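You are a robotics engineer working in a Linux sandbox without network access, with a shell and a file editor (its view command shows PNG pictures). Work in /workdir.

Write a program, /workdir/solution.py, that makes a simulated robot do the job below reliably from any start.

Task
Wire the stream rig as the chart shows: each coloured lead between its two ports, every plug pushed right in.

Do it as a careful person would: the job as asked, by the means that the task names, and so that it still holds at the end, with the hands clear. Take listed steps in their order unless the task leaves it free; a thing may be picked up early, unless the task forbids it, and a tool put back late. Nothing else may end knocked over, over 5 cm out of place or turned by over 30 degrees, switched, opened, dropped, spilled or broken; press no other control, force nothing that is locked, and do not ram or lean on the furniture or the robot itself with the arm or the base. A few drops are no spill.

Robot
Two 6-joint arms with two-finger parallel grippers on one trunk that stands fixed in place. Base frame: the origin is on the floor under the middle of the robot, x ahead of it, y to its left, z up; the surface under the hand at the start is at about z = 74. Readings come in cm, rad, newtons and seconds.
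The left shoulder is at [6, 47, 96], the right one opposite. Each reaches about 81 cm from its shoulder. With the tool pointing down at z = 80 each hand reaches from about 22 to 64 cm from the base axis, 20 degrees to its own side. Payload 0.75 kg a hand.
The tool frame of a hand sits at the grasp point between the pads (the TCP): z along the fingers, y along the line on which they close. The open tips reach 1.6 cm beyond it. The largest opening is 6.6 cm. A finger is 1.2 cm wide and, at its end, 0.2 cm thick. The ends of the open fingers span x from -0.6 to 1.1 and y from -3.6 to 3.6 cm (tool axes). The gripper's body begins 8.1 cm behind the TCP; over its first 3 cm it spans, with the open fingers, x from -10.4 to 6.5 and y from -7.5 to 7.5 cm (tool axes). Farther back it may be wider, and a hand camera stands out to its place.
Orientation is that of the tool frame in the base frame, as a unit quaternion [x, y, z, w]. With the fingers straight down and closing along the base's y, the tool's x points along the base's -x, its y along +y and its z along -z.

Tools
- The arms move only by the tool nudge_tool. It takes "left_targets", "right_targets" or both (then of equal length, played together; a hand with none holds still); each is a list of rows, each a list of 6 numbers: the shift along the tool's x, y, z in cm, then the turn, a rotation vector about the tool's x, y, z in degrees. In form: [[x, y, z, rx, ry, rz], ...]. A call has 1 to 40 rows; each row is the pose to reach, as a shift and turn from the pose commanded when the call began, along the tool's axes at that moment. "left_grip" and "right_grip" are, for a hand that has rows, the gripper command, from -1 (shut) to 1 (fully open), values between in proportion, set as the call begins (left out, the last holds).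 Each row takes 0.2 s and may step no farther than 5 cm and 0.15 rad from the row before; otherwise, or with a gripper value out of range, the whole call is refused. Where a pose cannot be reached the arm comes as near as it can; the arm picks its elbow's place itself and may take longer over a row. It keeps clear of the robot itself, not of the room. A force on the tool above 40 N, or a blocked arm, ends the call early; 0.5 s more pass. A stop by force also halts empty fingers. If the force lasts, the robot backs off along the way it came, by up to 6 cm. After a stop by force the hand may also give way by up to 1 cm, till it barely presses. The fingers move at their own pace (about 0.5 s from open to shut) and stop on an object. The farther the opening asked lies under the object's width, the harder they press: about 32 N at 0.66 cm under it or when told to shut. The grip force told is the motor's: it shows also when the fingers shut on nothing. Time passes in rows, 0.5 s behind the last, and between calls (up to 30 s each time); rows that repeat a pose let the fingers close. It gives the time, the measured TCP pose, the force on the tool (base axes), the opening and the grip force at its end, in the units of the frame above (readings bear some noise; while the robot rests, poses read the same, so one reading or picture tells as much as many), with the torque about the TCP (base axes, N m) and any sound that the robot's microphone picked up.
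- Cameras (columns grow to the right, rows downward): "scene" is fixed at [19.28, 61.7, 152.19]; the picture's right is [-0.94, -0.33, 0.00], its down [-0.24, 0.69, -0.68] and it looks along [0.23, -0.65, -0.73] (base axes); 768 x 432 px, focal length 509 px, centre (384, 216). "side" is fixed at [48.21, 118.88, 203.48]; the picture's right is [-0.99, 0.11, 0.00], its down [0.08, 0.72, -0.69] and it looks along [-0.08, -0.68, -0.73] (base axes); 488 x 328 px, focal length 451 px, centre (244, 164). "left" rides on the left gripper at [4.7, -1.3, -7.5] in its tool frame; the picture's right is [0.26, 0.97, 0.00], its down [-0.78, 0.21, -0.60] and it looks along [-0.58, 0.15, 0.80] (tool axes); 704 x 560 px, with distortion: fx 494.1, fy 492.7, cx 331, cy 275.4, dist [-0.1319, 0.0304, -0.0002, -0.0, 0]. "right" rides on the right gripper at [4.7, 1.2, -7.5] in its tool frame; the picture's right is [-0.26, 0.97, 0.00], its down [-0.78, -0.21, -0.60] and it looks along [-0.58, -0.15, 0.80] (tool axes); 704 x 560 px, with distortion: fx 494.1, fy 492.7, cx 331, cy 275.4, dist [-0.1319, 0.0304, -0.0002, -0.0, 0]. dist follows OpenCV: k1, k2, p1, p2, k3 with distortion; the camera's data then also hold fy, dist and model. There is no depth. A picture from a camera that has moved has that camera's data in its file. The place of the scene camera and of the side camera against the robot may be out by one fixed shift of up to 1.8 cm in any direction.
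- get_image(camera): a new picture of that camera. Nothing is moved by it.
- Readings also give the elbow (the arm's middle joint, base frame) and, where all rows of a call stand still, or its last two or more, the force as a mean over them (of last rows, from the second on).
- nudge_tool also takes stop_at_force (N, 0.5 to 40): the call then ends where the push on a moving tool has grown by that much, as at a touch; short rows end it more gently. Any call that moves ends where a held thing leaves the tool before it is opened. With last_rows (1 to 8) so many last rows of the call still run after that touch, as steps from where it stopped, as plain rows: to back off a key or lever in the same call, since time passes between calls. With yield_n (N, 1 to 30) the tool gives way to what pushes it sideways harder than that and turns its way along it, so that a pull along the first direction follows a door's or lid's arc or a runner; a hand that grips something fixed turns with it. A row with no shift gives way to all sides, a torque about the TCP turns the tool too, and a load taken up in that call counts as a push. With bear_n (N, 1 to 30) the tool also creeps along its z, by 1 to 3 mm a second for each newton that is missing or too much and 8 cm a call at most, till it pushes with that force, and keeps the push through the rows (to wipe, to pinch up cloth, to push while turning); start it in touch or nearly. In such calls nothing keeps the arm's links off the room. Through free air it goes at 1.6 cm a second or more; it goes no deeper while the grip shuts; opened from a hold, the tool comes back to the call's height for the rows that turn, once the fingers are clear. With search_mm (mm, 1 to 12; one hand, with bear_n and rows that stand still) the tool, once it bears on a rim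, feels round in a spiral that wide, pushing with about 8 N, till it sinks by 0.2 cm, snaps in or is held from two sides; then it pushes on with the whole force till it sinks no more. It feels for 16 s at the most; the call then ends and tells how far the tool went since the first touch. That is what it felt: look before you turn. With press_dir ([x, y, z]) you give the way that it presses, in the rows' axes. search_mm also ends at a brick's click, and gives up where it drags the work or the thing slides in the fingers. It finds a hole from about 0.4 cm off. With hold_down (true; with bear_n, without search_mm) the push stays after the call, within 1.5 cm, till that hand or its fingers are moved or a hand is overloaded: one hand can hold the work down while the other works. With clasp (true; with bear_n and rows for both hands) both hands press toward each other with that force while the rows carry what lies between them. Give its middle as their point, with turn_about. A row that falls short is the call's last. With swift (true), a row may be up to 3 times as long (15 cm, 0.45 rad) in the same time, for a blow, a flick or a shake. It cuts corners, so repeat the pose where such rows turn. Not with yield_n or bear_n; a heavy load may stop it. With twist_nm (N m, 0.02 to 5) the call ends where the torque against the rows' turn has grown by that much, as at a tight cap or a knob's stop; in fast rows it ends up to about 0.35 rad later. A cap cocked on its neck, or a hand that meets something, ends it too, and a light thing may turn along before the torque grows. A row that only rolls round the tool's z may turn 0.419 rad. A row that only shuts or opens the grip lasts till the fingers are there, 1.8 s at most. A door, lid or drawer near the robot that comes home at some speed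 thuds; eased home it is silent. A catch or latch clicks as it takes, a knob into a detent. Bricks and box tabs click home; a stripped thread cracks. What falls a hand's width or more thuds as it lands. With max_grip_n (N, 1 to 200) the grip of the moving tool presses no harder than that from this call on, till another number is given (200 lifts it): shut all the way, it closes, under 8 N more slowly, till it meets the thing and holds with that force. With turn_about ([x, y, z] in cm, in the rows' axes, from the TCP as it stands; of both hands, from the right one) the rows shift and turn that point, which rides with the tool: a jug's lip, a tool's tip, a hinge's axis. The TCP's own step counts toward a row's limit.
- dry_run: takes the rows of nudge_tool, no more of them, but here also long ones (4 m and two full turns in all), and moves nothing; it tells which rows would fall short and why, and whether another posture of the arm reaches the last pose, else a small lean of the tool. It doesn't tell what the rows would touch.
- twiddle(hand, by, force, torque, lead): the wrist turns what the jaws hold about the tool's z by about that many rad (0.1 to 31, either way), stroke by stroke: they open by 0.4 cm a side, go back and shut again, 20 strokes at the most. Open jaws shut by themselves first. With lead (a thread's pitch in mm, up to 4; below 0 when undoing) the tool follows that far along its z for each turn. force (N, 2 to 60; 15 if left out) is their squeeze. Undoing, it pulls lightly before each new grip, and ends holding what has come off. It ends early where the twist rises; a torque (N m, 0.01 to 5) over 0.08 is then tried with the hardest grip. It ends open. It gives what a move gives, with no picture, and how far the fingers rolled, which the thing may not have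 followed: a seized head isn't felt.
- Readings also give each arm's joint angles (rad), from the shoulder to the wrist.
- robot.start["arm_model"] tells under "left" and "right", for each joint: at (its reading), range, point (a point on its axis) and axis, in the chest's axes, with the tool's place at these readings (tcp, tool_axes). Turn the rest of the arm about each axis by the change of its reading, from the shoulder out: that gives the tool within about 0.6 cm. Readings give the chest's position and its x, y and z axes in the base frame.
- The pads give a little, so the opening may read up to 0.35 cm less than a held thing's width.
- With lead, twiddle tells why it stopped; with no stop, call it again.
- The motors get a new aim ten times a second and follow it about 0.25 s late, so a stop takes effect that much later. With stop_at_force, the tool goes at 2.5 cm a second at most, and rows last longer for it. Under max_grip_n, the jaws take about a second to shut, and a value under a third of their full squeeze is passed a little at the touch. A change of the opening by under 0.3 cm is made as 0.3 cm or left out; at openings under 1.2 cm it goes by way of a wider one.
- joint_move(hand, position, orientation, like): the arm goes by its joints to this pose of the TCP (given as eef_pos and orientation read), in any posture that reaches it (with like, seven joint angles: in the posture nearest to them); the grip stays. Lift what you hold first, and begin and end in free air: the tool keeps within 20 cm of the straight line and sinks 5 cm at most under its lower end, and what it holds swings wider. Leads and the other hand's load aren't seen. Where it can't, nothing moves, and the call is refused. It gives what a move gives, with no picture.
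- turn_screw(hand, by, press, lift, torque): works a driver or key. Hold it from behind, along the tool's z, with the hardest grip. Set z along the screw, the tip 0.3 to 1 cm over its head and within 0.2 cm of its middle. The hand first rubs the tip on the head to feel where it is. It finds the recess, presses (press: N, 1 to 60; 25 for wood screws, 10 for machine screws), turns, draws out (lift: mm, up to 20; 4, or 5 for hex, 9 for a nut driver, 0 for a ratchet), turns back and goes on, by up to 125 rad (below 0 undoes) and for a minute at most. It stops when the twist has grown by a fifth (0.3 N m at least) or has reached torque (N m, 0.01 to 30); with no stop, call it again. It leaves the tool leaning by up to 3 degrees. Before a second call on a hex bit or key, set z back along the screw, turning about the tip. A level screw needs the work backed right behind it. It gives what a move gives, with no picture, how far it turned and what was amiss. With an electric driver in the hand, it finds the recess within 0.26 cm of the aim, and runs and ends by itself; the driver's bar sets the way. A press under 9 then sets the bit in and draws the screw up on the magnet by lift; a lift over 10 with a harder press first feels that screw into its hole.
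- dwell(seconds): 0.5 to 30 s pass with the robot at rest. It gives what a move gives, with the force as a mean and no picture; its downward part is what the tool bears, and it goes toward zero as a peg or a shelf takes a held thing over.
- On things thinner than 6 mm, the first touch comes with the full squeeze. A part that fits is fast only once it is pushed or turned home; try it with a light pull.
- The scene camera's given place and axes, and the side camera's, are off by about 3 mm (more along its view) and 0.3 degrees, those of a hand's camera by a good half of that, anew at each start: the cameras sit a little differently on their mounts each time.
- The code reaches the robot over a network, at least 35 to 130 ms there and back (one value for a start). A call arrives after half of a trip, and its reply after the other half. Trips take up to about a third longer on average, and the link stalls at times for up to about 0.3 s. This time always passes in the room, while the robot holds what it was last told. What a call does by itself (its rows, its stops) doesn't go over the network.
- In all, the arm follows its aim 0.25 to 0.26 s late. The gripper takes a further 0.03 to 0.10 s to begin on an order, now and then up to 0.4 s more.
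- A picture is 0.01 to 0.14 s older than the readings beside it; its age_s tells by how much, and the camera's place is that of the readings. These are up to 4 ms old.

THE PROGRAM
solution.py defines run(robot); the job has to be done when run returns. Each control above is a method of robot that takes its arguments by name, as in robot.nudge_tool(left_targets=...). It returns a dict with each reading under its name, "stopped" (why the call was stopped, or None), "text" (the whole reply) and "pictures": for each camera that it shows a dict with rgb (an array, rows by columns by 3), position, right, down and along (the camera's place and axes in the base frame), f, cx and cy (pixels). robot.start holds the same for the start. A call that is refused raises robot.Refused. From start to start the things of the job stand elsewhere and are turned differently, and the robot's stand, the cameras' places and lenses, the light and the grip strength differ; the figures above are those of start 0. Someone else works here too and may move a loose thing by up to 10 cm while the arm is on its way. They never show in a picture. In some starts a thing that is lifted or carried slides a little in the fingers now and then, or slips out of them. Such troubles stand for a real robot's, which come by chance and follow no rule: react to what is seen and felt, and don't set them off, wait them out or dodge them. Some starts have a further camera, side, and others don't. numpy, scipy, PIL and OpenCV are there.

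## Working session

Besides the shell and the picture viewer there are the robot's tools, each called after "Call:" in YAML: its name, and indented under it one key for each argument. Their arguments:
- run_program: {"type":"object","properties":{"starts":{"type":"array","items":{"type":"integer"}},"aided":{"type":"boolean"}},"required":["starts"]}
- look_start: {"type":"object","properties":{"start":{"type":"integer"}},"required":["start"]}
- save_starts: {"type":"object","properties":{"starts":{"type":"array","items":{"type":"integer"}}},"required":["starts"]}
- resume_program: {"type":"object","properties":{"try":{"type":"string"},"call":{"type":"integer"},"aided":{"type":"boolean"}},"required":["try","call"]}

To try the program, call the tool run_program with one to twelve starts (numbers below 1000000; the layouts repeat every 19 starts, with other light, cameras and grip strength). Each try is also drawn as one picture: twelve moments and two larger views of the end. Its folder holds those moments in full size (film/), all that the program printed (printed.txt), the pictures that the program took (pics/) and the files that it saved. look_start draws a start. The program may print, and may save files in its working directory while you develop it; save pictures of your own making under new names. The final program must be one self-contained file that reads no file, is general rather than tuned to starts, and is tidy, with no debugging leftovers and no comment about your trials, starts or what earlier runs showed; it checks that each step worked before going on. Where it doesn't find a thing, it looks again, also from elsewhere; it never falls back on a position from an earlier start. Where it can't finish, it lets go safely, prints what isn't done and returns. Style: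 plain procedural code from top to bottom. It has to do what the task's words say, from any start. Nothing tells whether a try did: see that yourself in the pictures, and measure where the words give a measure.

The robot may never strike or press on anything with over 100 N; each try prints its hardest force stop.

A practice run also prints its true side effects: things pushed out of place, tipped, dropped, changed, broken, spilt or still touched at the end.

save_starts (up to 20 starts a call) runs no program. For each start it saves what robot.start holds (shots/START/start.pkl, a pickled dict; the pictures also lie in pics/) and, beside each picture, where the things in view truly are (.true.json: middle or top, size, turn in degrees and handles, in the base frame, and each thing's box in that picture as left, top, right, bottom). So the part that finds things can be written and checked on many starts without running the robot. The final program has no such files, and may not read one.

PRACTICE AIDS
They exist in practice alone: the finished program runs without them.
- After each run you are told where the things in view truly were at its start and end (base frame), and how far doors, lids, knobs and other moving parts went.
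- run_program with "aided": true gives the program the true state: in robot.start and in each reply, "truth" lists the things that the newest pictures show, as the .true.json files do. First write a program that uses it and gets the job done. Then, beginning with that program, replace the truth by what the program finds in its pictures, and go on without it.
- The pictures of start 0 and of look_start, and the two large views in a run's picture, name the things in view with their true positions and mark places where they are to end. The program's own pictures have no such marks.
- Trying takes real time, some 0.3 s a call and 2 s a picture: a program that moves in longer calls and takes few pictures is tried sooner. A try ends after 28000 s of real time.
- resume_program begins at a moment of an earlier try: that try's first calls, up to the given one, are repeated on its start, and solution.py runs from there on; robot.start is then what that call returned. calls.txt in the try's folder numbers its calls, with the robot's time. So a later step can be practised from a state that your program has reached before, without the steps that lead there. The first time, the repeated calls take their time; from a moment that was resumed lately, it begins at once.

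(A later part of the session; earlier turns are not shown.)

```bash
cd /workdir; cat src/3_plug.py src/4_table.py
```

```text
HUES = {"red": 3, "orange": 25, "yellow": 48, "green": 133, "blue": 220, "purple": 271, "black": None}
PLUGS = {"LAN": dict(long=2.58, wide=1.51, tall=1.41, edge=0.2, tip=1.15),
         "USB": dict(long=2.97, wide=1.68, tall=1.12, edge=0.17, tip=0.92),
         "VIDEO": dict(long=2.97, wide=2.08, tall=1.2, edge=0.19, tip=0.92),
         "JACK": dict(long=3.18, wide=1.5, tall=1.5, edge=0.1, tip=3.0)}
BOOT = 0.9


def ring(x, radius):
    return [(x, radius * np.cos(a), radius * np.sin(a)) for a in np.arange(32) * np.pi / 16]


def plug_parts(kind):
    """Point clouds of the body, the boot and the cable's start; the origin is the body's front and x runs along the tip."""
    size = PLUGS[kind]
    edge, back = size["edge"], -size["long"]
    ends = (-edge, back + edge)
    if kind == "JACK":
        core = np.vstack([ring(x, size["wide"] / 2 - edge) for x in ends])
    else:
        core = np.array([(x, y * (size["wide"] / 2 - edge), z * (size["tall"] / 2 - edge)) for x in ends for y in (-1, 1) for z in (-1, 1)])
    ball = np.vstack([ring(np.sin(a), np.cos(a)) for a in np.linspace(-np.pi / 2, np.pi / 2, 9) * 0.999])
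    end = back - BOOT
    return (core[(core @ ball.T).argmax(0)] + edge * ball, np.vstack([ring(back, 0.41), ring(end, 0.28)]),
            np.vstack([ring(end + 0.1, 0.28), ring(end - 0.6, 0.4)]))


PARTS = {kind: plug_parts(kind) for kind in PLUGS}


def colour_map(hsv, colour):
    """How much of each pixel a thing of this colour covers, from 0 to 1."""
    hue, saturation, value = hsv
    if colour == "black":
        amount = np.log(0.68 / np.clip(value, 0.27, 0.68)) * (saturation < 0.4)
        solid, floor = (value < 0.56) & (saturation < 0.3), 0.55
    else:
        off = abs((hue - HUES[colour] + 180) % 360 - 180) / (11 if HUES[colour] < 60 else 22)
        amount = saturation * value * np.clip(2.5 - 1.5 * off, 0, 1)
        solid, floor = (off < 1) & (saturation > 0.4) & (value > 0.2), 0.15
    near = np.ones((7, 7), np.uint8)
    return amount / np.maximum(cv2.dilate(amount, near), floor) * cv2.dilate(np.uint8(solid), near)


def tint(view, blank=None):
    """Adds a map for each lead's colour to the view, taken against a blank surface (the table, if no mask is given)."""
    if blank is None:
        x, y, _ = np.moveaxis(plane_points(view["camera"], 2, 0.0), 2, 0)
        blank = (x < -0.5) & (x > -20) & (abs(y) < 43)
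    blank = blank & view["free"] & (np.ptp(view["rgb"], axis=2) < 0.3 * view["grey"])
    white = np.median(view["rgb"][blank], 0) if blank.sum() > 2000 else np.full(3, 115.0)
    hsv = cv2.split(cv2.cvtColor(np.float32(cv2.GaussianBlur(np.maximum(view["rgb"], 0), (0, 0), 0.8) / white), cv2.COLOR_RGB2HSV))
    covers = {colour: colour_map(hsv, colour) for colour in HUES}
    return view | covers | {"leads": np.max(list(covers.values()), 0), "dark": np.uint8((hsv[2] < 0.34) & (hsv[1] < 0.2))}


def silhouette(view, plug, scale=1.0):
    mask = np.zeros(SIZE[::-1], np.uint8)
    corners = apply(plug["pose"], np.vstack(PARTS[plug["kind"]][:2]) * [1, scale, scale])
    if ((corners - view["camera"][:3, 3]) @ view["camera"][:3, 2]).min() > 1:
        cv2.fillPoly(mask, [cv2.convexHull(np.int32(project(view["camera"], corners)))], 1)
    return mask > 0


def obstacles(view, plug, colours):
    """Where leads of these colours surely are; the rig, the plug itself and the shadow round it are left out."""
    own = silhouette(view, plug)
    deep = cv2.dilate(cv2.erode(view["dark"], np.ones((3, 3), np.uint8)), np.ones((9, 9), np.uint8)) & (own | ~silhouette(view, plug, 1.6))
    covers = {colour: view[colour] for colour in HUES} | {"black": view["black"] * deep}
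    covers[plug["colour"]] = covers[plug["colour"]] * ~silhouette(view, plug, 1.15)
    found = np.any([covers[colour] > 0.5 for colour in colours], 0) & (plane_points(view["camera"], 2, 0)[..., 0] < -0.7)
    return cv2.morphologyEx(np.uint8(found), cv2.MORPH_OPEN, np.ones((5, 5), np.uint8))


def sample(picture, pixels, outside=0):
    pixels = np.float32(pixels).reshape(-1, pixels.shape[-2], 2)
    return cv2.remap(np.float32(picture), pixels, None, cv2.INTER_LINEAR, borderValue=outside)


def outline(parts, eye):
    """Points along the outline of body and boot, as an eye at this pose in the plug's frame sees it, with their normals."""
    hulls = []
    for cloud in parts:
        pixels = np.float32(project(eye, cloud))
        order = cv2.convexHull(pixels, returnPoints=False)[:, 0]
        hulls.append((cloud[np.r_[order, order[0]]], pixels[np.r_[order, order[0]]]))
    points, normals = [], []
    for (cloud, pixels), count in zip(hulls, (90, 36)):
        way = np.r_[0, np.cumsum(np.linalg.norm(np.diff(pixels, axis=0), axis=1))]
        stations = (np.arange(count) + 0.5) / count * way[-1]
        along = np.diff(pixels, axis=0)[np.searchsorted(way, stations) - 1]
        normal = along[:, ::-1] * [1, -1] / np.linalg.norm(along, axis=1)[:, None]
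        spots = np.transpose([np.interp(stations, way, column) for column in cloud.T])
        probes = project(eye, spots) + 2.5 * normal
        clear = [all(cv2.pointPolygonTest(other, tuple(probe), True) < -1 for _, other in hulls) for probe in probes]
        points.append(spots[clear])
        normals.append(normal[clear])
    return np.vstack(points), np.vstack(normals)


def find_edges(view, cover, pixels, normals, reach):
    """How far out along each normal the colour ends, how sharply, and whether the fingers leave that place in sight."""
    steps = np.arange(-reach - 3, reach + 4)
    lines = pixels[:, None] + normals[:, None] * steps[:, None]
    profile, free = sample(cover, lines), sample(view["clear"], lines) > 0.99
    windows = np.lib.stride_tricks.sliding_window_view
    drops = windows(profile, 7, 1) @ np.array([1, 1, 1, 0, -1, -1, -1]) / 3 * windows(free, 7, 1).all(2)
    best = (drops * (1 - 0.3 * abs(steps[3:-3]) / reach))[:, 1:-1].argmax(1) + 1
    a, b, c = (drops[np.arange(len(best)), best + k] for k in (-1, 0, 1))
    fine = np.clip((a - c) / np.minimum(2 * (a - 2 * b + c), -1e-6), -0.5, 0.5)
    return best - reach + fine, b, free[:, reach:reach + 7].all(1)


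def fit_plug(view, colour, kind, guess, spread, reaches=(14, 8, 5, 4)):
    """Lays the plug's outline on the coloured patch; gives the pose, the share of the outline that matched and the doubt."""
    stiffness, pose, cover = np.linalg.inv(spread), guess, view[colour]
    for reach in reaches:
        points, normals = outline(PARTS[kind], inverse(pose) @ view["camera"])
        pixels = project(view["camera"], apply(pose, points))
        offsets, sharpness, seen = find_edges(view, cover, pixels, normals, reach)
        edges = pixels + normals * offsets[:, None]
        for tolerance in (reach, reach / 2, reach / 3):
            spots = apply(pose, points)
            now = project(view["camera"], spots)
            misses = ((edges - now) * normals).sum(1)
            outward = ((project(view["camera"], spots + 1e-4 * np.eye(3)[:, None]) - now) * normals).sum(2).T / 1e-4
            slopes = np.c_[outward, np.cross(spots - pose[:3, 3], outward)]
            weights = seen * (sharpness > 0.35) / (1 + (misses / tolerance) ** 2) ** 2 / 2.0 ** 2
            pull = slopes.T @ (weights * misses) - stiffness @ step_between(guess, pose)
            pose = shifted(pose, np.linalg.solve(slopes.T @ (slopes * weights[:, None]) + stiffness, pull))
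    matched = seen & (sharpness > 0.35) & (abs(misses) < 1.8)
    rim = pixels - 1.5 * normals
    seen &= matched | (sample(view["leads"], rim)[0] < sample(cover, rim)[0] + 0.5)
    return {"colour": colour, "kind": kind, "pose": pose, "match": matched.sum() / max(seen.sum(), 1), "seen": seen.mean()}


def lying(kind, x, y, yaw, on_edge=False):
    """The pose of a plug that lies on the table with its middle at this place."""
    size = PLUGS[kind]
    centre = frame(turn([0, 0, yaw]) @ turn([on_edge * np.pi / 2, 0, 0]), [x, y, size["wide" if on_edge else "tall"] / 2])
    return centre @ frame(position=[size["long"] / 2, 0, 0])


def along(plug, distance):
    return apply(plug["pose"], [distance, 0, 0])


def middle(plug):
    return along(plug, -PLUGS[plug["kind"]]["long"] / 2)


def tail(plug):
    return along(plug, -PLUGS[plug["kind"]]["long"] - BOOT)


def fit_lying(view, colour, kind, x, y, yaw, on_edge=False):
    """Fits a plug that lies about this middle; its worth also counts a cable behind it and none before it."""
    half, axes = PLUGS[kind]["long"] / 2, np.kron(np.eye(2), turn([0, 0, yaw]))
    guess = lying(kind, x, y, yaw, on_edge)
    near = np.linalg.norm(guess[:3, 3] - view["camera"][:3, 3]) < 30
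    fit = fit_plug(view, colour, kind, guess, axes @ np.diag([1.0, 1.0, 0.1, 0.05, 0.05, 0.3]) ** 2 @ axes.T, (14, 8, 5, 4) if near else (7, 4, 4))
    spots = [along(fit, distance) for distance in np.r_[1.2, 1.4, 1.6, -2 * half - np.array([0.6, 1.0, 1.4]), -half + np.array([-1, 0, 1])]]
    before, behind, body = (sample(view[colour], project(view["camera"], spots)) * (np.array(spots)[:, 0] < -1)).reshape(3, 3).mean(1)
    return fit | {"worth": fit["match"] * min(1, fit["seen"] / 0.7) + 0.2 * (behind - before + body - 2) - 0.08 * on_edge}


def find_plugs(view, colour, kind):
    """The patches of this colour in the view that may be plugs lying on the table."""
    size = PLUGS[kind]
    x, y = np.meshgrid(np.arange(-32, 3, 0.2), np.arange(-50, 50, 0.2), indexing="ij")
    pixels = project(view["camera"], np.dstack([x, y, np.full(x.shape, size["tall"] / 2)]))
    top = sample(np.clip(2 * view[colour] - 0.2, 0, 1) * view["clear"], pixels) * (x < 0) * (x > -29) * (abs(y) < 46)
    rows, columns = np.nonzero(cv2.blur(top, (7, 7)) > 0.5)
    if not len(rows):
        return []
    area = np.s_[max(0, rows.min() - 25):rows.max() + 25, max(0, columns.min() - 25):columns.max() + 25]
    x, y, top = x[area], y[area], top[area]
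    u, v = np.meshgrid(*[np.arange(-20, 21) * 0.2] * 2, indexing="ij")
    yaws, scores = np.arange(24) * np.pi / 12, []
    for yaw in yaws:
        ahead, across = u * np.cos(yaw) + v * np.sin(yaw), abs(v * np.cos(yaw) - u * np.sin(yaw))
        beyond = np.maximum(abs(ahead) - size["long"] / 2, across - size["wide"] / 2)
        rear = (ahead < 0) & (ahead > -size["long"] / 2 - 1.8)
        body, boot, around = beyond < 0, rear & (across < 0.3) & (beyond > 0), (beyond > 0.3) & (beyond < 1) & ~(rear & (across < 0.6))
        kernel = 0.8 * body / body.sum() + 0.2 * boot / boot.sum() - around / around.sum()
        scores.append(cv2.filter2D(top, -1, np.float32(kernel), borderType=cv2.BORDER_CONSTANT))
    best, found = np.max(scores, 0), []
    for _ in range(5):
        spot = np.unravel_index(best.argmax(), best.shape)
        if best[spot] < 0.5:
            break
        yaw, fits = yaws[np.argmax([score[spot] for score in scores])], []
        for flip, on_edge in ((0, False), (np.pi, False), (0, True), (np.pi, True))[:2 if kind == "JACK" else 4]:
            if all(fit["worth"] < 0.88 for fit in fits):
                fits.append(fit_lying(view, colour, kind, x[spot], y[spot], yaw + flip, on_edge))
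        found.append(max(fits, key=lambda fit: fit["worth"]))
        best[np.hypot(x - x[spot], y - y[spot]) < 1.9] = 0
    return found


def best_plugs(fits, count):
    kept = []
    for fit in sorted(fits, key=lambda fit: -fit["worth"]):
        if fit["worth"] > 0.5 and all(np.linalg.norm((middle(fit) - middle(other))[:2]) > 1.3 for other in kept):
            kept.append(fit)
    return kept[:count]
CELL, TABLE_EDGE, TABLE_END, HALF_SHOWN = 0.2, -27.5, 44.5, 0.54
TABLE = np.dstack([*np.meshgrid(np.arange(-38, 0, CELL), np.arange(-50, 50, CELL), indexing="ij"), np.full((190, 500), 0.45)])


def seat(port, out=0.0):
    return frame(position=[-out, PORTS[port]["y"], PORT_Z])


def cell_of(points):
    cells = np.int32(np.round((np.asarray(points)[..., :2] - TABLE[0, 0, :2]) / CELL))
    return tuple(np.moveaxis(np.clip(cells, 0, np.array(TABLE.shape[:2]) - 1), -1, 0))


def map_table(views):
    """For each colour, how much of each cell of the table it covers in the nearest view; and which cells were in sight."""
    covers, nearest = dict.fromkeys(HUES, 0), np.inf
    for view in views:
        pixels, distance = project(view["camera"], TABLE), np.linalg.norm(TABLE - view["camera"][:3, 3], axis=2)
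        better = (sample(view["free"], pixels) > 0.99) & (TABLE[..., 0] > TABLE_EDGE) & (distance < nearest)
        covers = {colour: np.where(better, sample(view[colour], pixels), covers[colour]) for colour in HUES}
        nearest = np.where(better, distance, nearest)
    return covers, np.isfinite(nearest)


def heading(pose):
    return np.arctan2(pose[1, 0], pose[0, 0])


def course(line, k, reach=3):
    return np.arctan2(*(line[k + reach] - line[k - reach])[::-1])


def wrapped(angle):
    return (angle + np.pi) % (2 * np.pi) - np.pi


def trace(toll, start, course, end=None):
    """The smooth line of about a lead's length from the start to the end, if that is known, that costs least toll; in steps of 0.5 cm."""
    bends = np.array([0, -0.07, 0.07, -0.2, 0.2, -0.42, 0.42])
    lines, courses, costs, best = start[None, None], np.array([course]), np.zeros(1), (np.inf, None)
    for count in range(1, 72):
        parents, courses = np.repeat(np.arange(len(costs)), len(bends)), (courses[:, None] + bends).ravel()
        points = lines[parents, -1] + 0.5 * np.c_[np.cos(courses), np.sin(courses)]
        costs = (costs[:, None] + 2 * bends ** 2).ravel() + toll[cell_of(points)]
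        rest = 0 * points if end is None else end - points
        left, veer = np.linalg.norm(rest, axis=1), abs(wrapped(np.arctan2(*rest.T[::-1]) - courses))
        order = np.argsort(costs + np.maximum(0, left + veer * np.minimum(left / 4, 2) - (33 - count / 2)))
        keys = np.int64(np.c_[points / 0.25, courses / 0.2] + 500) @ [1, 1000, 1000000]
        keep = order[np.sort(np.unique(keys[order], return_index=True)[1])[:700]]
        lines, courses, costs = np.concatenate([lines[parents[keep]], points[keep, None]], 1), courses[keep], costs[keep]
        totals = costs + 4 * left[keep] + 0.5 * max(0, 54 - count)
        if totals.min() < best[0] and count >= (58 if end is None else 40):
            best = (totals.min(), lines[totals.argmin()])
    return best[1]


def rooted(views, plug):
    """Adds the place on the table's map at which the plug's cable starts."""
    eye, end = views[int(middle(plug)[1] < 0)]["camera"][:3, 3], tail(plug)
    return plug | {"root": (eye + (end - eye) * (eye[2] - 0.45) / (eye[2] - end[2]))[:2]}


def cable_from(covers, seen, plug, end=None):
    """The line of the cable that starts at this plug, in steps of one cell."""
    toll = np.where(seen, 0.6 * (1 - covers[plug["colour"]]) + 1.4 * (1 - np.max(list(covers.values()), 0)), 0.4)
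    cable = trace(toll, plug["root"], heading(plug["pose"]) + np.pi, end)
    return np.transpose([np.interp(np.arange(0, len(cable) - 1, CELL / 0.5), np.arange(len(cable)), column) for column in cable.T])


def lost_mate(covers, seen, plug):
    """A stand-in for the plug that was not found at the other end of this one's cable."""
    cable = cable_from(covers, seen, plug)
    yaw = course(cable, len(cable) - 4)
    pose = frame(turn([0, 0, yaw]), [*cable[-1], 0.6]) @ frame(position=[PLUGS[plug["kind"]]["long"] + BOOT, 0, 0])
    return plug | {"pose": pose, "root": cable[-1], "lost": True}


def follow_lead(covers, seen, plugs):
    """A lead's line from tip to tip, in steps of one cell, and how surely it is uppermost at each point."""
    own, size = covers[plugs[0]["colour"]], PLUGS[plugs[0]["kind"]]
    cable = cable_from(covers, seen, plugs[1])[::-1] if "lost" in plugs[0] else cable_from(covers, seen, plugs[0], plugs[1]["root"])
    stations = np.arange(size["tip"], -size["long"] - BOOT, -CELL)
    first, second = (np.array([along(plug, station) - tail(plug) for station in stations])[:, :2] + plug["root"] for plug in plugs)
    line = np.vstack([first, cable, second[::-1]])
    bare = np.r_[stations > -0.4, np.zeros(len(cable), bool), stations[::-1] > -0.4]
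    across = line + np.gradient(line, axis=0)[:, ::-1] * [1, -1] * np.array([-0.7, 0, 0.7])[:, None, None]
    shown = np.where(seen[cell_of(line)] & ~bare, sample(own, (across - TABLE[0, 0, :2])[..., ::-1] / CELL).max(0), HALF_SHOWN)
    shown = cv2.erode(np.float32(shown), np.ones((3, 1), np.uint8)).ravel()
    return line, np.full(len(line), HALF_SHOWN) if plugs[0]["colour"] == "black" else shown


def meetings(a, b):
    """The numbers of the steps, along each of two lines, at which they cross."""
    a_step, b_step, between = np.diff(a, axis=0)[:, None], np.diff(b, axis=0)[None], b[None, :-1] - a[:-1, None]
    area, on_a, on_b = (u[..., 0] * v[..., 1] - u[..., 1] * v[..., 0] + 1e-12 for u, v in ((a_step, b_step), (between, b_step), (between, a_step)))
    return np.argwhere((abs(on_a / area - 0.5) < 0.5) & (abs(on_b / area - 0.5) < 0.5))


def crossings(first, second):
    """For each place where two leads cross: its number along the first, and how much better the first shows there than the second."""
    (a, a_shown), (b, b_shown) = first, second
    return [(i, a_shown[i:i + 2].min() - b_shown[j:j + 2].min()) for i, j in meetings(a, b)]


def finger_zone(plug, reach):
    """Points beside the middle of a plug's body where the fingertips go, by side, distance from the body and place along it."""
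    size = PLUGS[plug["kind"]]
    side, out, ahead = np.meshgrid([1, -1], size["wide"] / 2 + reach, np.linspace(-0.9, 0.5, 5) - size["long"] / 2, indexing="ij")
    level = frame(turn([0, 0, heading(plug["pose"])]), [*plug["pose"][:2, 3], 0.45])
    return apply(level, np.stack([ahead, side * out, 0 * out], -1))


def describe_table(covers, seen, plugs):
    """How the leads lie: the colour maps, each lead's line, which lead lies under which and where, and which crowds each plug."""
    leads = [follow_lead(covers, seen, plugs[k:k + 2]) for k in range(0, len(plugs), 2)]
    under, crowded, passes = np.zeros((len(leads),) * 2, bool), np.zeros((len(plugs), len(leads))), [[] for _ in leads]
    for a, b in zip(*np.nonzero(1 - np.eye(len(leads)))):
        found = crossings(leads[a], leads[b])
        passes[a] += [(k, margin, b) for k, margin in found]
        under[a, b] = sum(margin for _, margin in found) < 0 or any(margin < -0.15 for _, margin in found)
    for k, plug in enumerate(plugs):
        zone = np.vstack([finger_zone(plug, np.array([0.1, 0.4, 0.7])).reshape(-1, 3), middle(plug)])
        gaps = [np.linalg.norm(line[:, None] - zone[:, :2], axis=2).min(1) - 0.5 * (abs(np.arange(len(line)) - len(line) / 2) > 80) for line, _ in leads]
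        crowded[k] = [np.clip(1.5 - 2 * gap.min(), 0, 1) * (lead != k // 2) for lead, gap in enumerate(gaps)]
    lines = {plug["colour"]: line for plug, (line, _) in zip(plugs[::2], leads)}
    return SimpleNamespace(plugs=plugs, covers=covers, lines=lines, under=under, passes=passes, crowded=crowded)
```

```bash
cd /workdir; cat src/5_plan.py; cat src/debug_tail.py
```

```text
APEX_X, LAID_X, LAID_SPAN, DRAG_SPAN, HAND_SPAN = -26.0, -10.0, 7.0, 16.5, 45.0
PLACES = np.arange(-36, 36.1, 1.5)
BEAM = 500


def shoulder(job, hand):
    return apply(inverse(rig_pose(job)), job.arms[hand]["points"][1])


def nearest_pinch(job):
    """The least x at which a cable that runs across the table is easily pinched."""
    return max(TABLE_EDGE, TRUNK_X + 7 - rig_pose(job)[0, 3])


def stretching(stretch):
    return np.where(stretch < 59, np.maximum(0, stretch - 55) ** 2 / 12, 12)


def reach_costs(job, x, y, yaw=0.0):
    """A rough cost for holding a plug at these places, for each hand and lean (the last axis)."""
    return np.stack([awkward + stretching(np.hypot(x - back * np.cos(yaw) - shoulder(job, hand)[0], y - back * np.sin(yaw) - shoulder(job, hand)[1]))
                     for hand in HANDS for back, awkward in ((5.5, 0), (9.5, 0.05), (14, 0.3))], -1)


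def lift_costs(job, y):
    """A rough cost for holding a whole lead up over these places, for each hand (the last axis)."""
    shoulders = np.array([shoulder(job, hand) for hand in HANDS])
    return stretching(np.sqrt((APEX_X + 12 - shoulders[:, 0]) ** 2 + (abs(y[:, None] - shoulders[:, 1]) - 14) ** 2 + (36 - shoulders[:, 2]) ** 2))


def hemmed(state, rig, x, y):
    """How badly the seated plugs and the cables that hang from them hem in a plug that lies at this place, for each state."""
    near, sag = np.clip((x + 8) / 3, 0, 1)[:, None], np.clip((x + 4) / 6, -1.3, 0)[:, None] ** 2
    cables = rig.homes - rig.ends * sag * (rig.homes - rig.homes[rig.mates]) ** 2 / 120 * state["seated"][:, rig.mates]
    return ((1.5 + 4.5 * near) * np.clip(1 - abs(y[:, None] - cables) / (2.8 + 2.7 * near), 0, 1) * state["seated"]).sum(1)


def overlap(first, second):
    return np.maximum(0, np.minimum(first[..., 1], second[..., 1]) - np.maximum(first[..., 0], second[..., 0]))


def unfinished(state):
    return ~(state["seated"][:, ::2] & state["seated"][:, 1::2])


def pulling(span, outward):
    """The cost of seating a lead's first plug, by how far it then is from its mate and how far it moves away from it."""
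    return 0.14 * np.maximum(0, span - DRAG_SPAN) + 0.3 * (span > DRAG_SPAN) + 0.8 * np.clip(-outward - 1, 0, 10)


def outlook(state, rig):
    """A rough cost of what lies ahead: leads that are out of place, that cover others or that lie where others are to go."""
    y, extent, waiting = state["y"], state["extent"], ~(state["seated"][:, ::2] | state["seated"][:, 1::2])
    pulls = pulling((rig.homes - y[:, rig.mates]) * rig.ends, (rig.homes - y) * rig.ends)
    pairs = waiting[..., None] & waiting[:, None] & ~np.eye(waiting.shape[1], dtype=bool)
    in_way = np.minimum(overlap(extent[:, :, None], rig.beds) / 3, 1) * pairs
    astray = np.minimum(np.minimum(pulls[:, ::2], pulls[:, 1::2]), 1.2) + 2 * (abs(y - rig.homes)[:, ::2] > HAND_SPAN)
    return ((astray + 0.5 * state["under"].any(2)) * waiting + 0.4 * np.minimum(in_way, in_way.swapaxes(1, 2)).sum(2) + 0.3 * in_way.max(2)).sum(1)


def branch(states, allowed):
    """A copy of a state for each move that is allowed in it, and the moves."""
    parent, *move = np.nonzero(allowed)
    return {key: values[parent] for key, values in states.items()}, np.arange(len(parent)), *move


def lay(state, rig, lead, extent, move):
    """Notes a move after which this lead lies uppermost, across this stretch of the table; gives how far it overlaps each unfinished lead."""
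    rows = np.arange(len(lead))
    covered = overlap(extent[:, None], state["extent"])
    covered[rows, lead] = 0
    state["extent"][rows, lead], state["moved"][rows, lead] = extent, True
    state["under"][rows, lead], state["under"][rows, :, lead] = False, covered > 1.8
    state["moves"][rows, (state["moves"][..., 0] < 0).argmax(1)] = move
    return covered * unfinished(state)


def seatings(job, rig, states):
    """All states that seating one more plug leads to."""
    state, rows, plug = branch(states, ~states["seated"])
    x, y, yaw, seated = (state[key] for key in ("x", "y", "yaw", "seated"))
    lead, mate, end, home = plug // 2, plug ^ 1, rig.ends[plug], rig.homes[plug]
    first, span, fresh = ~seated[rows, mate], (home - y[rows, mate]) * end, ~state["moved"][rows, lead]
    reach = reach_costs(job, x[rows, plug], y[rows, plug], yaw[rows, plug]) + rig.at_port[plug]
    state["cost"] += (np.minimum(reach.min(1), rig.at_port[plug].min(1) + 2) + hemmed(state, rig, x[rows, plug], y[rows, plug])
                      + first * (pulling(span, (home - y[rows, plug]) * end) + (seated[:, ::2] ^ seated[:, 1::2]).sum(1))
                      + fresh * (rig.awkward[plug] + (rig.crowded[plug] * ~state["moved"]).sum(1))
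                      + (state["under"][rows, lead] * (0.7 + 3 * unfinished(state))).sum(1))
    rest = 3.2 + 0.75 * np.clip(span, 3, 15)
    ahead = np.minimum(4.3 + 0.6 * (x[rows, mate] - rest), -2.5)
    for values, new in ((x, ahead), (y, home - end * rest), (yaw, -end * np.clip(0.027 * rest - 0.082 * ahead - 0.32, 0, 1.2))):
        values[rows, mate] = np.where(first, new, values[rows, mate])
    y[rows, plug], seated[rows, plug] = home, True
    before, after = state["extent"][rows, lead], np.sort(np.c_[home, y[rows, mate]], 1) + [-1.5, 1.5]
    swept = overlap(np.c_[np.minimum(before, after)[:, 0], np.maximum(before, after)[:, 1]][:, None], state["extent"]) * unfinished(state)
    swept[rows, lead] = 0
    covered = lay(state, rig, lead, after, np.c_[plug, np.full(len(plug), np.nan)])
    state["cost"] += (0.6 * np.minimum(covered, 4) + 0.12 * first[:, None] * np.minimum(swept, 8)).sum(1)
    return state | {"total": state["cost"] + outlook(state, rig)}


def carryings(job, rig, states):
    """All states that carrying one whole lead to another place leads to."""
    seated = states["seated"]
    free = ~(seated[:, ::2] | seated[:, 1::2]) & (~(seated[:, ::2] ^ seated[:, 1::2]).any(1) | ~states["moved"].any(1))[:, None]
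    state, rows, lead, place = branch(states, free[..., None] & np.isfinite(PLACES))
    plugs, goal, fresh = 2 * lead[:, None] + [0, 1], PLACES[place], ~state["moved"][rows, lead]
    x, y, sides = np.full(len(lead), LAID_X), state["y"][rows[:, None], plugs].mean(1), goal[:, None] + [LAID_SPAN / 2, -LAID_SPAN / 2]
    reach = lift_costs(job, y) + rig.at_place[place]
    state["cost"] += (1 + reach.min(1) + np.where(fresh, rig.tiresome[lead], rig.again) + sum(hemmed(state, rig, x, side) for side in sides.T) / 2
                      + 0.08 * np.maximum(0, abs(goal) - 33) + (state["under"][rows, lead] * (2 + 4 * unfinished(state))).sum(1))
    for key, new in (("x", LAID_X), ("y", sides), ("yaw", 0)):
        state[key][rows[:, None], plugs] = new
    covered = lay(state, rig, lead, sides[:, ::-1] + [-1.2, 1.2], np.c_[2 * lead, goal])
    state["cost"] += np.minimum(0.3 * covered, 1.2).sum(1)
    return state | {"total": state["cost"] + outlook(state, rig)}


def best_states(groups, count):
    """The cheapest of these states, leaving out those that are nearly alike."""
    states = {key: np.concatenate([group[key] for group in groups]) for key in groups[0]}
    order = np.argsort(states["total"])
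    traits = np.c_[(states["y"][:, ::2] / 4).round(), states["seated"], states["moved"]][order]
    keep = order[np.sort(np.unique((traits @ np.sin(np.arange(traits.shape[1]) + 1)).round(6), return_index=True)[1])[:count]]
    return {key: values[keep] for key, values in states.items()}


def plan(job, table):
    """The moves that wire the rig without burying or tangling a lead: (plug, None) seats a plug, (plug, y) carries its lead to y."""
    plugs = table.plugs
    homes = np.float32([PORTS[plug["port"]]["y"] for plug in plugs])
    x, y, _ = np.float32([[middle(plug) for plug in plugs]]).transpose(2, 0, 1)
    yaw = np.float32([[heading(plug["pose"]) for plug in plugs]])
    mates, lost = np.arange(len(plugs)) ^ 1, np.array(["lost" in plug for plug in plugs])
    awkward = [1.2 * job.misses[plug["port"]] + 0.6 * job.offers[plug["port"]] + 2 * (abs(plug["pose"][2, 2]) < 0.5) for plug in plugs]
    rig = SimpleNamespace(homes=homes, mates=mates, ends=np.resize(np.int8([1, -1]), len(plugs)), beds=homes.reshape(-1, 2)[:, ::-1] + np.float32([-1.5, 1.5]),
                          at_port=reach_costs(job, -1.4, homes), at_place=lift_costs(job, PLACES), crowded=table.crowded,
                          again=0.3 + max(0, nearest_pinch(job) - APEX_X) / 2,
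                          awkward=awkward + 4 * (lost | lost[mates]) + 4 * (abs(yaw[0]) > 1.75),
                          tiresome=np.array([0.5 * job.carries[colour] + np.clip(nearest_pinch(job) - line[len(line) // 2, 0], 0, 2) for colour, line in table.lines.items()]))
    states = {"x": x, "y": y, "yaw": yaw, "extent": np.float32([[(line[:, 1].min() - 0.6, line[:, 1].max() + 0.6) for line in table.lines.values()]]),
              "seated": np.array([[plug["port"] in job.gaps for plug in plugs]]), "moved": np.zeros((1, len(plugs) // 2), bool),
              "under": table.under[None], "cost": np.zeros(1), "moves": np.full((1, 5 * len(plugs), 2), -1, np.float32)}
    while not states["seated"].all():
        wired = [seatings(job, rig, states)]
        for _ in range(4):
            states = best_states([carryings(job, rig, states)], BEAM // 3)
            wired.append(seatings(job, rig, states))
        states = best_states(wired, BEAM)
    job.plan_cost = states["total"][0] if "total" in states else 0
    return [(plugs[int(plug)], None if np.isnan(y) else y) for plug, y in states["moves"][0] if plug >= 0]


def knots(job, table):
    """For each pair of unfinished leads, whether each lies under the other, directly or by way of other such leads."""
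    loose = np.array([plug["port"] not in job.gaps for plug in table.plugs]).reshape(-1, 2).any(1)
    below = table.under & np.outer(loose, loose)
    for lead in range(len(loose)):
        below = below | np.outer(below[:, lead], below[lead])
    return below & below.T & ~np.eye(len(loose), dtype=bool)


def unhookings(job, table):
    """Moves that undo a crossing between knotted leads: an end that lies uppermost is swung about the first place where it is held down.
    Gives their costs, the plugs' numbers and the places (x, y, yaw) for the plugs, cheapest first."""
    knotted, lines, moves = knots(job, table), list(table.lines.values()), []
    for number, plug in enumerate(table.plugs):
        lead, size = number // 2, PLUGS[plug["kind"]]
        line = lines[lead][::-1] if number % 2 else lines[lead]
        passes = sorted((len(line) - 2 - k if number % 2 else k, margin, other) for k, margin, other in table.passes[lead])
        held = next((k for k, margin, _ in passes if margin < 0), 0)
        undone = sum(k < held and knotted[lead, other] for k, _, other in passes)
        if plug["port"] in job.gaps or "lost" in plug or not undone or not 30 < held < len(line) - 25:
            continue
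        pivot = max(held - 8, (held + 1 + max(k for k, _, _ in passes if k < held)) // 2)
        others = [line[pivot + 5:] if other == lead else lines[other] for other in range(len(lines))]
        things = np.vstack([np.c_[other, np.full(len(other), 0.25)] for other in others] +
                           [[*along(other, -back)[:2], 0.9] for other in table.plugs if other is not plug for back in (0, 1.3, 2.6)])
        for yaw, more in itertools.product(np.arange(-1.5, 1.51, 0.04), (0, -1.5, 1.5, 3)):
            tip = line[pivot] + (pivot * CELL + more) * np.array([np.cos(yaw), np.sin(yaw)])
            leg = np.linspace(tip, line[pivot], pivot)
            made = np.array([len(meetings(leg[[0, -1]], other)) for other in others])
            place = np.r_[tip - (size["tip"] + size["long"] / 2) * np.array([np.cos(yaw), np.sin(yaw)]), yaw]
            on_table = tip[0] < -1.2 and place[0] > TABLE_EDGE + 4 and abs(place[1]) < 41
            if made @ knotted[lead] < undone and not made[lead] and on_table and np.linalg.norm(tip - line[0]) < 22:
                gap = (np.linalg.norm(leg[:22, None] - things[:, :2], axis=2) - things[:, 2]).min() - size["wide"] / 2
                bend = abs(wrapped(yaw - course(line, pivot) - np.pi))
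                cost = (0.7 * (made.sum() - undone) + 1.5 * max(0, 1.2 - gap) + 0.8 * bend ** 2 + 0.15 * abs(more) + 0.3 * abs(yaw)
                        + table.crowded[number].sum() + 1.2 * job.misses[plug["port"]] + 0.5 * job.unhooked[plug["port"]])
                moves.append((cost, number, tuple(place)))
    return sorted(moves)

# ---------------- development wrapper ----------------
import resource, pickle, time, sys, traceback
np.set_printoptions(precision=2, suppress=True, linewidth=200)
_LOG, _TR, _JOB, _V, _TABLES = [], open("trace.txt", "w"), [], [], []
def _t(*a): print(*a, file=_TR, flush=True)
def _ypr(p): return np.degrees(Rotation.from_matrix(p[:3, :3]).as_euler("ZYX"))
def _wrap(name, after=None, before=None):
    f = globals()[name]
    def g(*a, **k):
        if before: before(*a, **k)
        r = f(*a, **k)
        if after: after(r, *a, **k)
        return r
    globals()[name] = g
def _caller():
    n = [f.name for f in traceback.extract_stack() if f.name not in ("g", "_caller", "<lambda>", "drive", "next_step", "<listcomp>") and not f.name.startswith("_a")]
    return "/".join(n[n.index("_run") + 2:][-3:]) if "_run" in n else ""
def _a_study(v, job, hand, pic):
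    if not _JOB: _JOB.append(job)
    ok, jpg = cv2.imencode(".jpg", pic["rgb"], [cv2.IMWRITE_JPEG_QUALITY, 98, cv2.IMWRITE_JPEG_SAMPLING_FACTOR, cv2.IMWRITE_JPEG_SAMPLING_FACTOR_444])
    _LOG.append(dict(tag=_caller(), hand=hand, pic={k: x for k, x in pic.items() if k != "rgb"}, png=jpg, camera=v["camera"], tool=v["camera"] @ inverse(mount(job, hand)),
                     width=job.reading[hand + "_width"], gaps=dict(job.gaps), held=job.held and dict(job.held), fits=[], errors=job.errors.copy(), clock=job.reading["clock"]))
    v["id"] = len(_LOG) - 1
    d = step_between(v["guess"], v["camera"]) if "guess" in v else np.zeros(6)
    _t(f"   pic {v['id']} {hand[0]} {_LOG[-1]['tag']} marks {v['marks']} {v['sure']}", d[:3])
def _a_nudge(stop, job, hand, rows, opening=None, **k):
    r = job.reading; T = tool_pose(job, hand); e = Rotation.from_matrix(T[:3, :3] @ DOWN.T).as_euler("ZXY", degrees=True)
    extra = " ".join(l for l in r["text"].split("\n") if not l.startswith(("left", "right", "chest", "clock", "stop")))
    if job.held and job.held["hand"] == hand:
        P = T @ job.held["pose"]; extra += f" | tip {apply(P, [PLUGS[job.held['kind']]['tip'], 0, 0]) - seat(job.held['port'])[:3, 3]} {_ypr(P).round(1)}"
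    _t(f"      {r['clock']:.1f} {hand[0]} {_caller()}", T[:3, 3], (e * [1, 1, -1]).round(0), "F", np.round(r[hand + "_contact_force"]), "w", r[hand + "_width"], (stop or "")[:80], extra)
def _nm(p): return ("K" if p["colour"] == "black" else p["colour"][0].upper()) + ("lr"[p["port"] != _JOB[0].wiring.index(p["colour"])] if "port" in p else "")
def _pl(p): return f"{_nm(p)}({middle(p)[0]:.1f},{middle(p)[1]:.1f},{heading(p['pose']) * 57.3:.0f}{'E' * int(abs(p['pose'][2, 2]) < .5)};{p.get('worth', 0):.2f})"
def _a_note(r, job, views):
    for v in views: _LOG[v["id"]]["fits"] += [(p["kind"], p["pose"], 1) for ps in job.loose.values() for p in ps]
    _t("   loose", " ".join(_pl(p) for ps in job.loose.values() for p in ps), "lacking", r)
_FITS = []
def _a_fit(fit, v, *a, **k): _FITS.append((v["id"], fit)); del _FITS[:-12]
def _best(n):
    k, fit = max([f for f in _FITS[-n:] if f[0] == _FITS[-1][0]], key=lambda f: f[1]["match"]); _LOG[k]["fits"].append((fit["kind"], fit["pose"], fit["match"]))
    return f"at {fit['pose'][:3, 3]} ypr {_ypr(fit['pose']).round(1)} match {fit['match']:.2f} seen {fit['seen']:.2f}"
def _a_gap(r, job, v, port, outs):
    s = _best(len(outs))
    if len(outs) > 1 or r is None or r > 0.3: _t("   gap", "near" if len(outs) > 1 else "far", job.wiring[port], port, r and round(r, 2), s)
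def _a_survey(T, job):
    cs = [_nm(p)[0] for p in T.plugs[::2]]; live = [any(p["port"] not in job.gaps for p in T.plugs[k:k + 2]) for k in range(0, len(T.plugs), 2)]
    _TABLES.append(dict(plugs=T.plugs, lines=T.lines, under=T.under, passes=T.passes, crowded=T.crowded, pics=[k for k, e in enumerate(_LOG) if e["tag"].startswith("survey/look")][-2:], gaps=dict(job.gaps), clock=job.reading["clock"], errors=job.errors.copy(), arms=job.arms))
    _t(f"   plan #{len(_TABLES) - 1} | un", *[f"{cs[a]}<{cs[b]}" for a, b in zip(*np.nonzero(T.under)) if live[a] or live[b]], *["lost" + _nm(p) for p in T.plugs if "lost" in p])
def _a_plan(r, job, T): _t(f"   moves {getattr(job, 'plan_cost', 0):.1f}", " ".join(_nm(p) + ("" if y is None else ">%d" % y) for p, y in r))
_wrap("survey", _a_survey)
def _a_again(r, job, plug, hand, tilt):
    _LOG[r[1]["id"]]["fits"].append((r[0]["kind"], r[0]["pose"], 1)); _t("   again", _pl(r[0]), "z", r[0]["pose"][2, 3].round(2), _ypr(r[0]["pose"]).round(0))
_wrap("study", _a_study); _wrap("nudge", _a_nudge); _wrap("note_plugs", _a_note); _wrap("fit_plug", _a_fit); _wrap("gap_at", _a_gap); _wrap("plan", _a_plan); _wrap("find_again", _a_again)
_wrap("see_held", lambda r, job: _t("   held", _best(12), "shift", (inverse(_V[0]) @ job.held["pose"])[:3, 3], _ypr(inverse(_V[0]) @ job.held["pose"]).round(1)), lambda job: _V.__setitem__(slice(None), [job.held["pose"]]))
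_wrap("handle", before=lambda job, table, plug, place=None: _t(f"== {job.reading['clock']:.0f}s", _pl(plug)))
_wrap("move_plug", before=lambda job, plug, place=None, height=None: height and _t(f"== {job.reading['clock']:.0f}s UNHOOK", _pl(plug)))
_wrap("carry", before=lambda job, table, colour, y: _t(f"== {job.reading['clock']:.0f}s carry {colour} %.0f,%.0f>%.0f" % (*table.lines[colour][len(table.lines[colour]) // 2], y)))
_wrap("tug", before=lambda job, table, plug: _t("   drag"))
_wrap("take_cable", before=lambda job, colour, hand, route: _t("   pinch", hand, route[0][:3, 3], route[-1][:3, 3]))
_wrap("push_again", before=lambda job, port: _t(f"== {job.reading['clock']:.0f}s push_again", port, job.gaps[port]))
_wrap("take_hold", before=lambda job, hand, plug, tilt, room, entry=None, lift=0.2: _t("   take", hand, round(np.degrees(tilt)), np.array(room), lift))
_wrap("overlay", lambda r, view, plug: (r[0] is not None or r[1]) and _t("   overlay", view["id"], r[0] is not None and "%.1f,%.1f" % tuple(r[0][:2]), "%.1f" % r[1]))
_wrap("put_down", before=lambda job, place=None: _t("   put", None if place is None else "%.1f,%.1f,%d" % (*middle(job.held | {"pose": place})[:2], heading(place) * 57.3)))
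_wrap("shove", lambda r, job, trim, lag: _t("   shove", job.held["port"], job.held["kind"], r))
_wrap("recover", before=lambda job: sys.exc_info()[0] is not Amiss and (_t("!! AMISS BUG", traceback.format_exc()), print(traceback.format_exc()[-400:])))
_init = Amiss.__init__
def _amiss(self, *a): _t("!! AMISS", *a); _init(self, *a)
Amiss.__init__ = _amiss
_main = run
def _run(robot):
    t = time.time()
    try: _main(robot)
    finally:
        pickle.dump(_LOG, open("log.pkl", "wb")); pickle.dump(_TABLES, open("tables.pkl", "wb"))
        print(f"real {time.time() - t:.0f}s cpu {time.process_time():.0f}s pics {len(_LOG)} rss {resource.getrusage(resource.RUSAGE_SELF).ru_maxrss // 1024}")
        if _JOB: _t("rig", rig_pose(_JOB[0])[:3, 3], _JOB[0].errors[3], "gaps", {k: round(g, 2) for k, g in sorted(_JOB[0].gaps.items())})
run = _run
```

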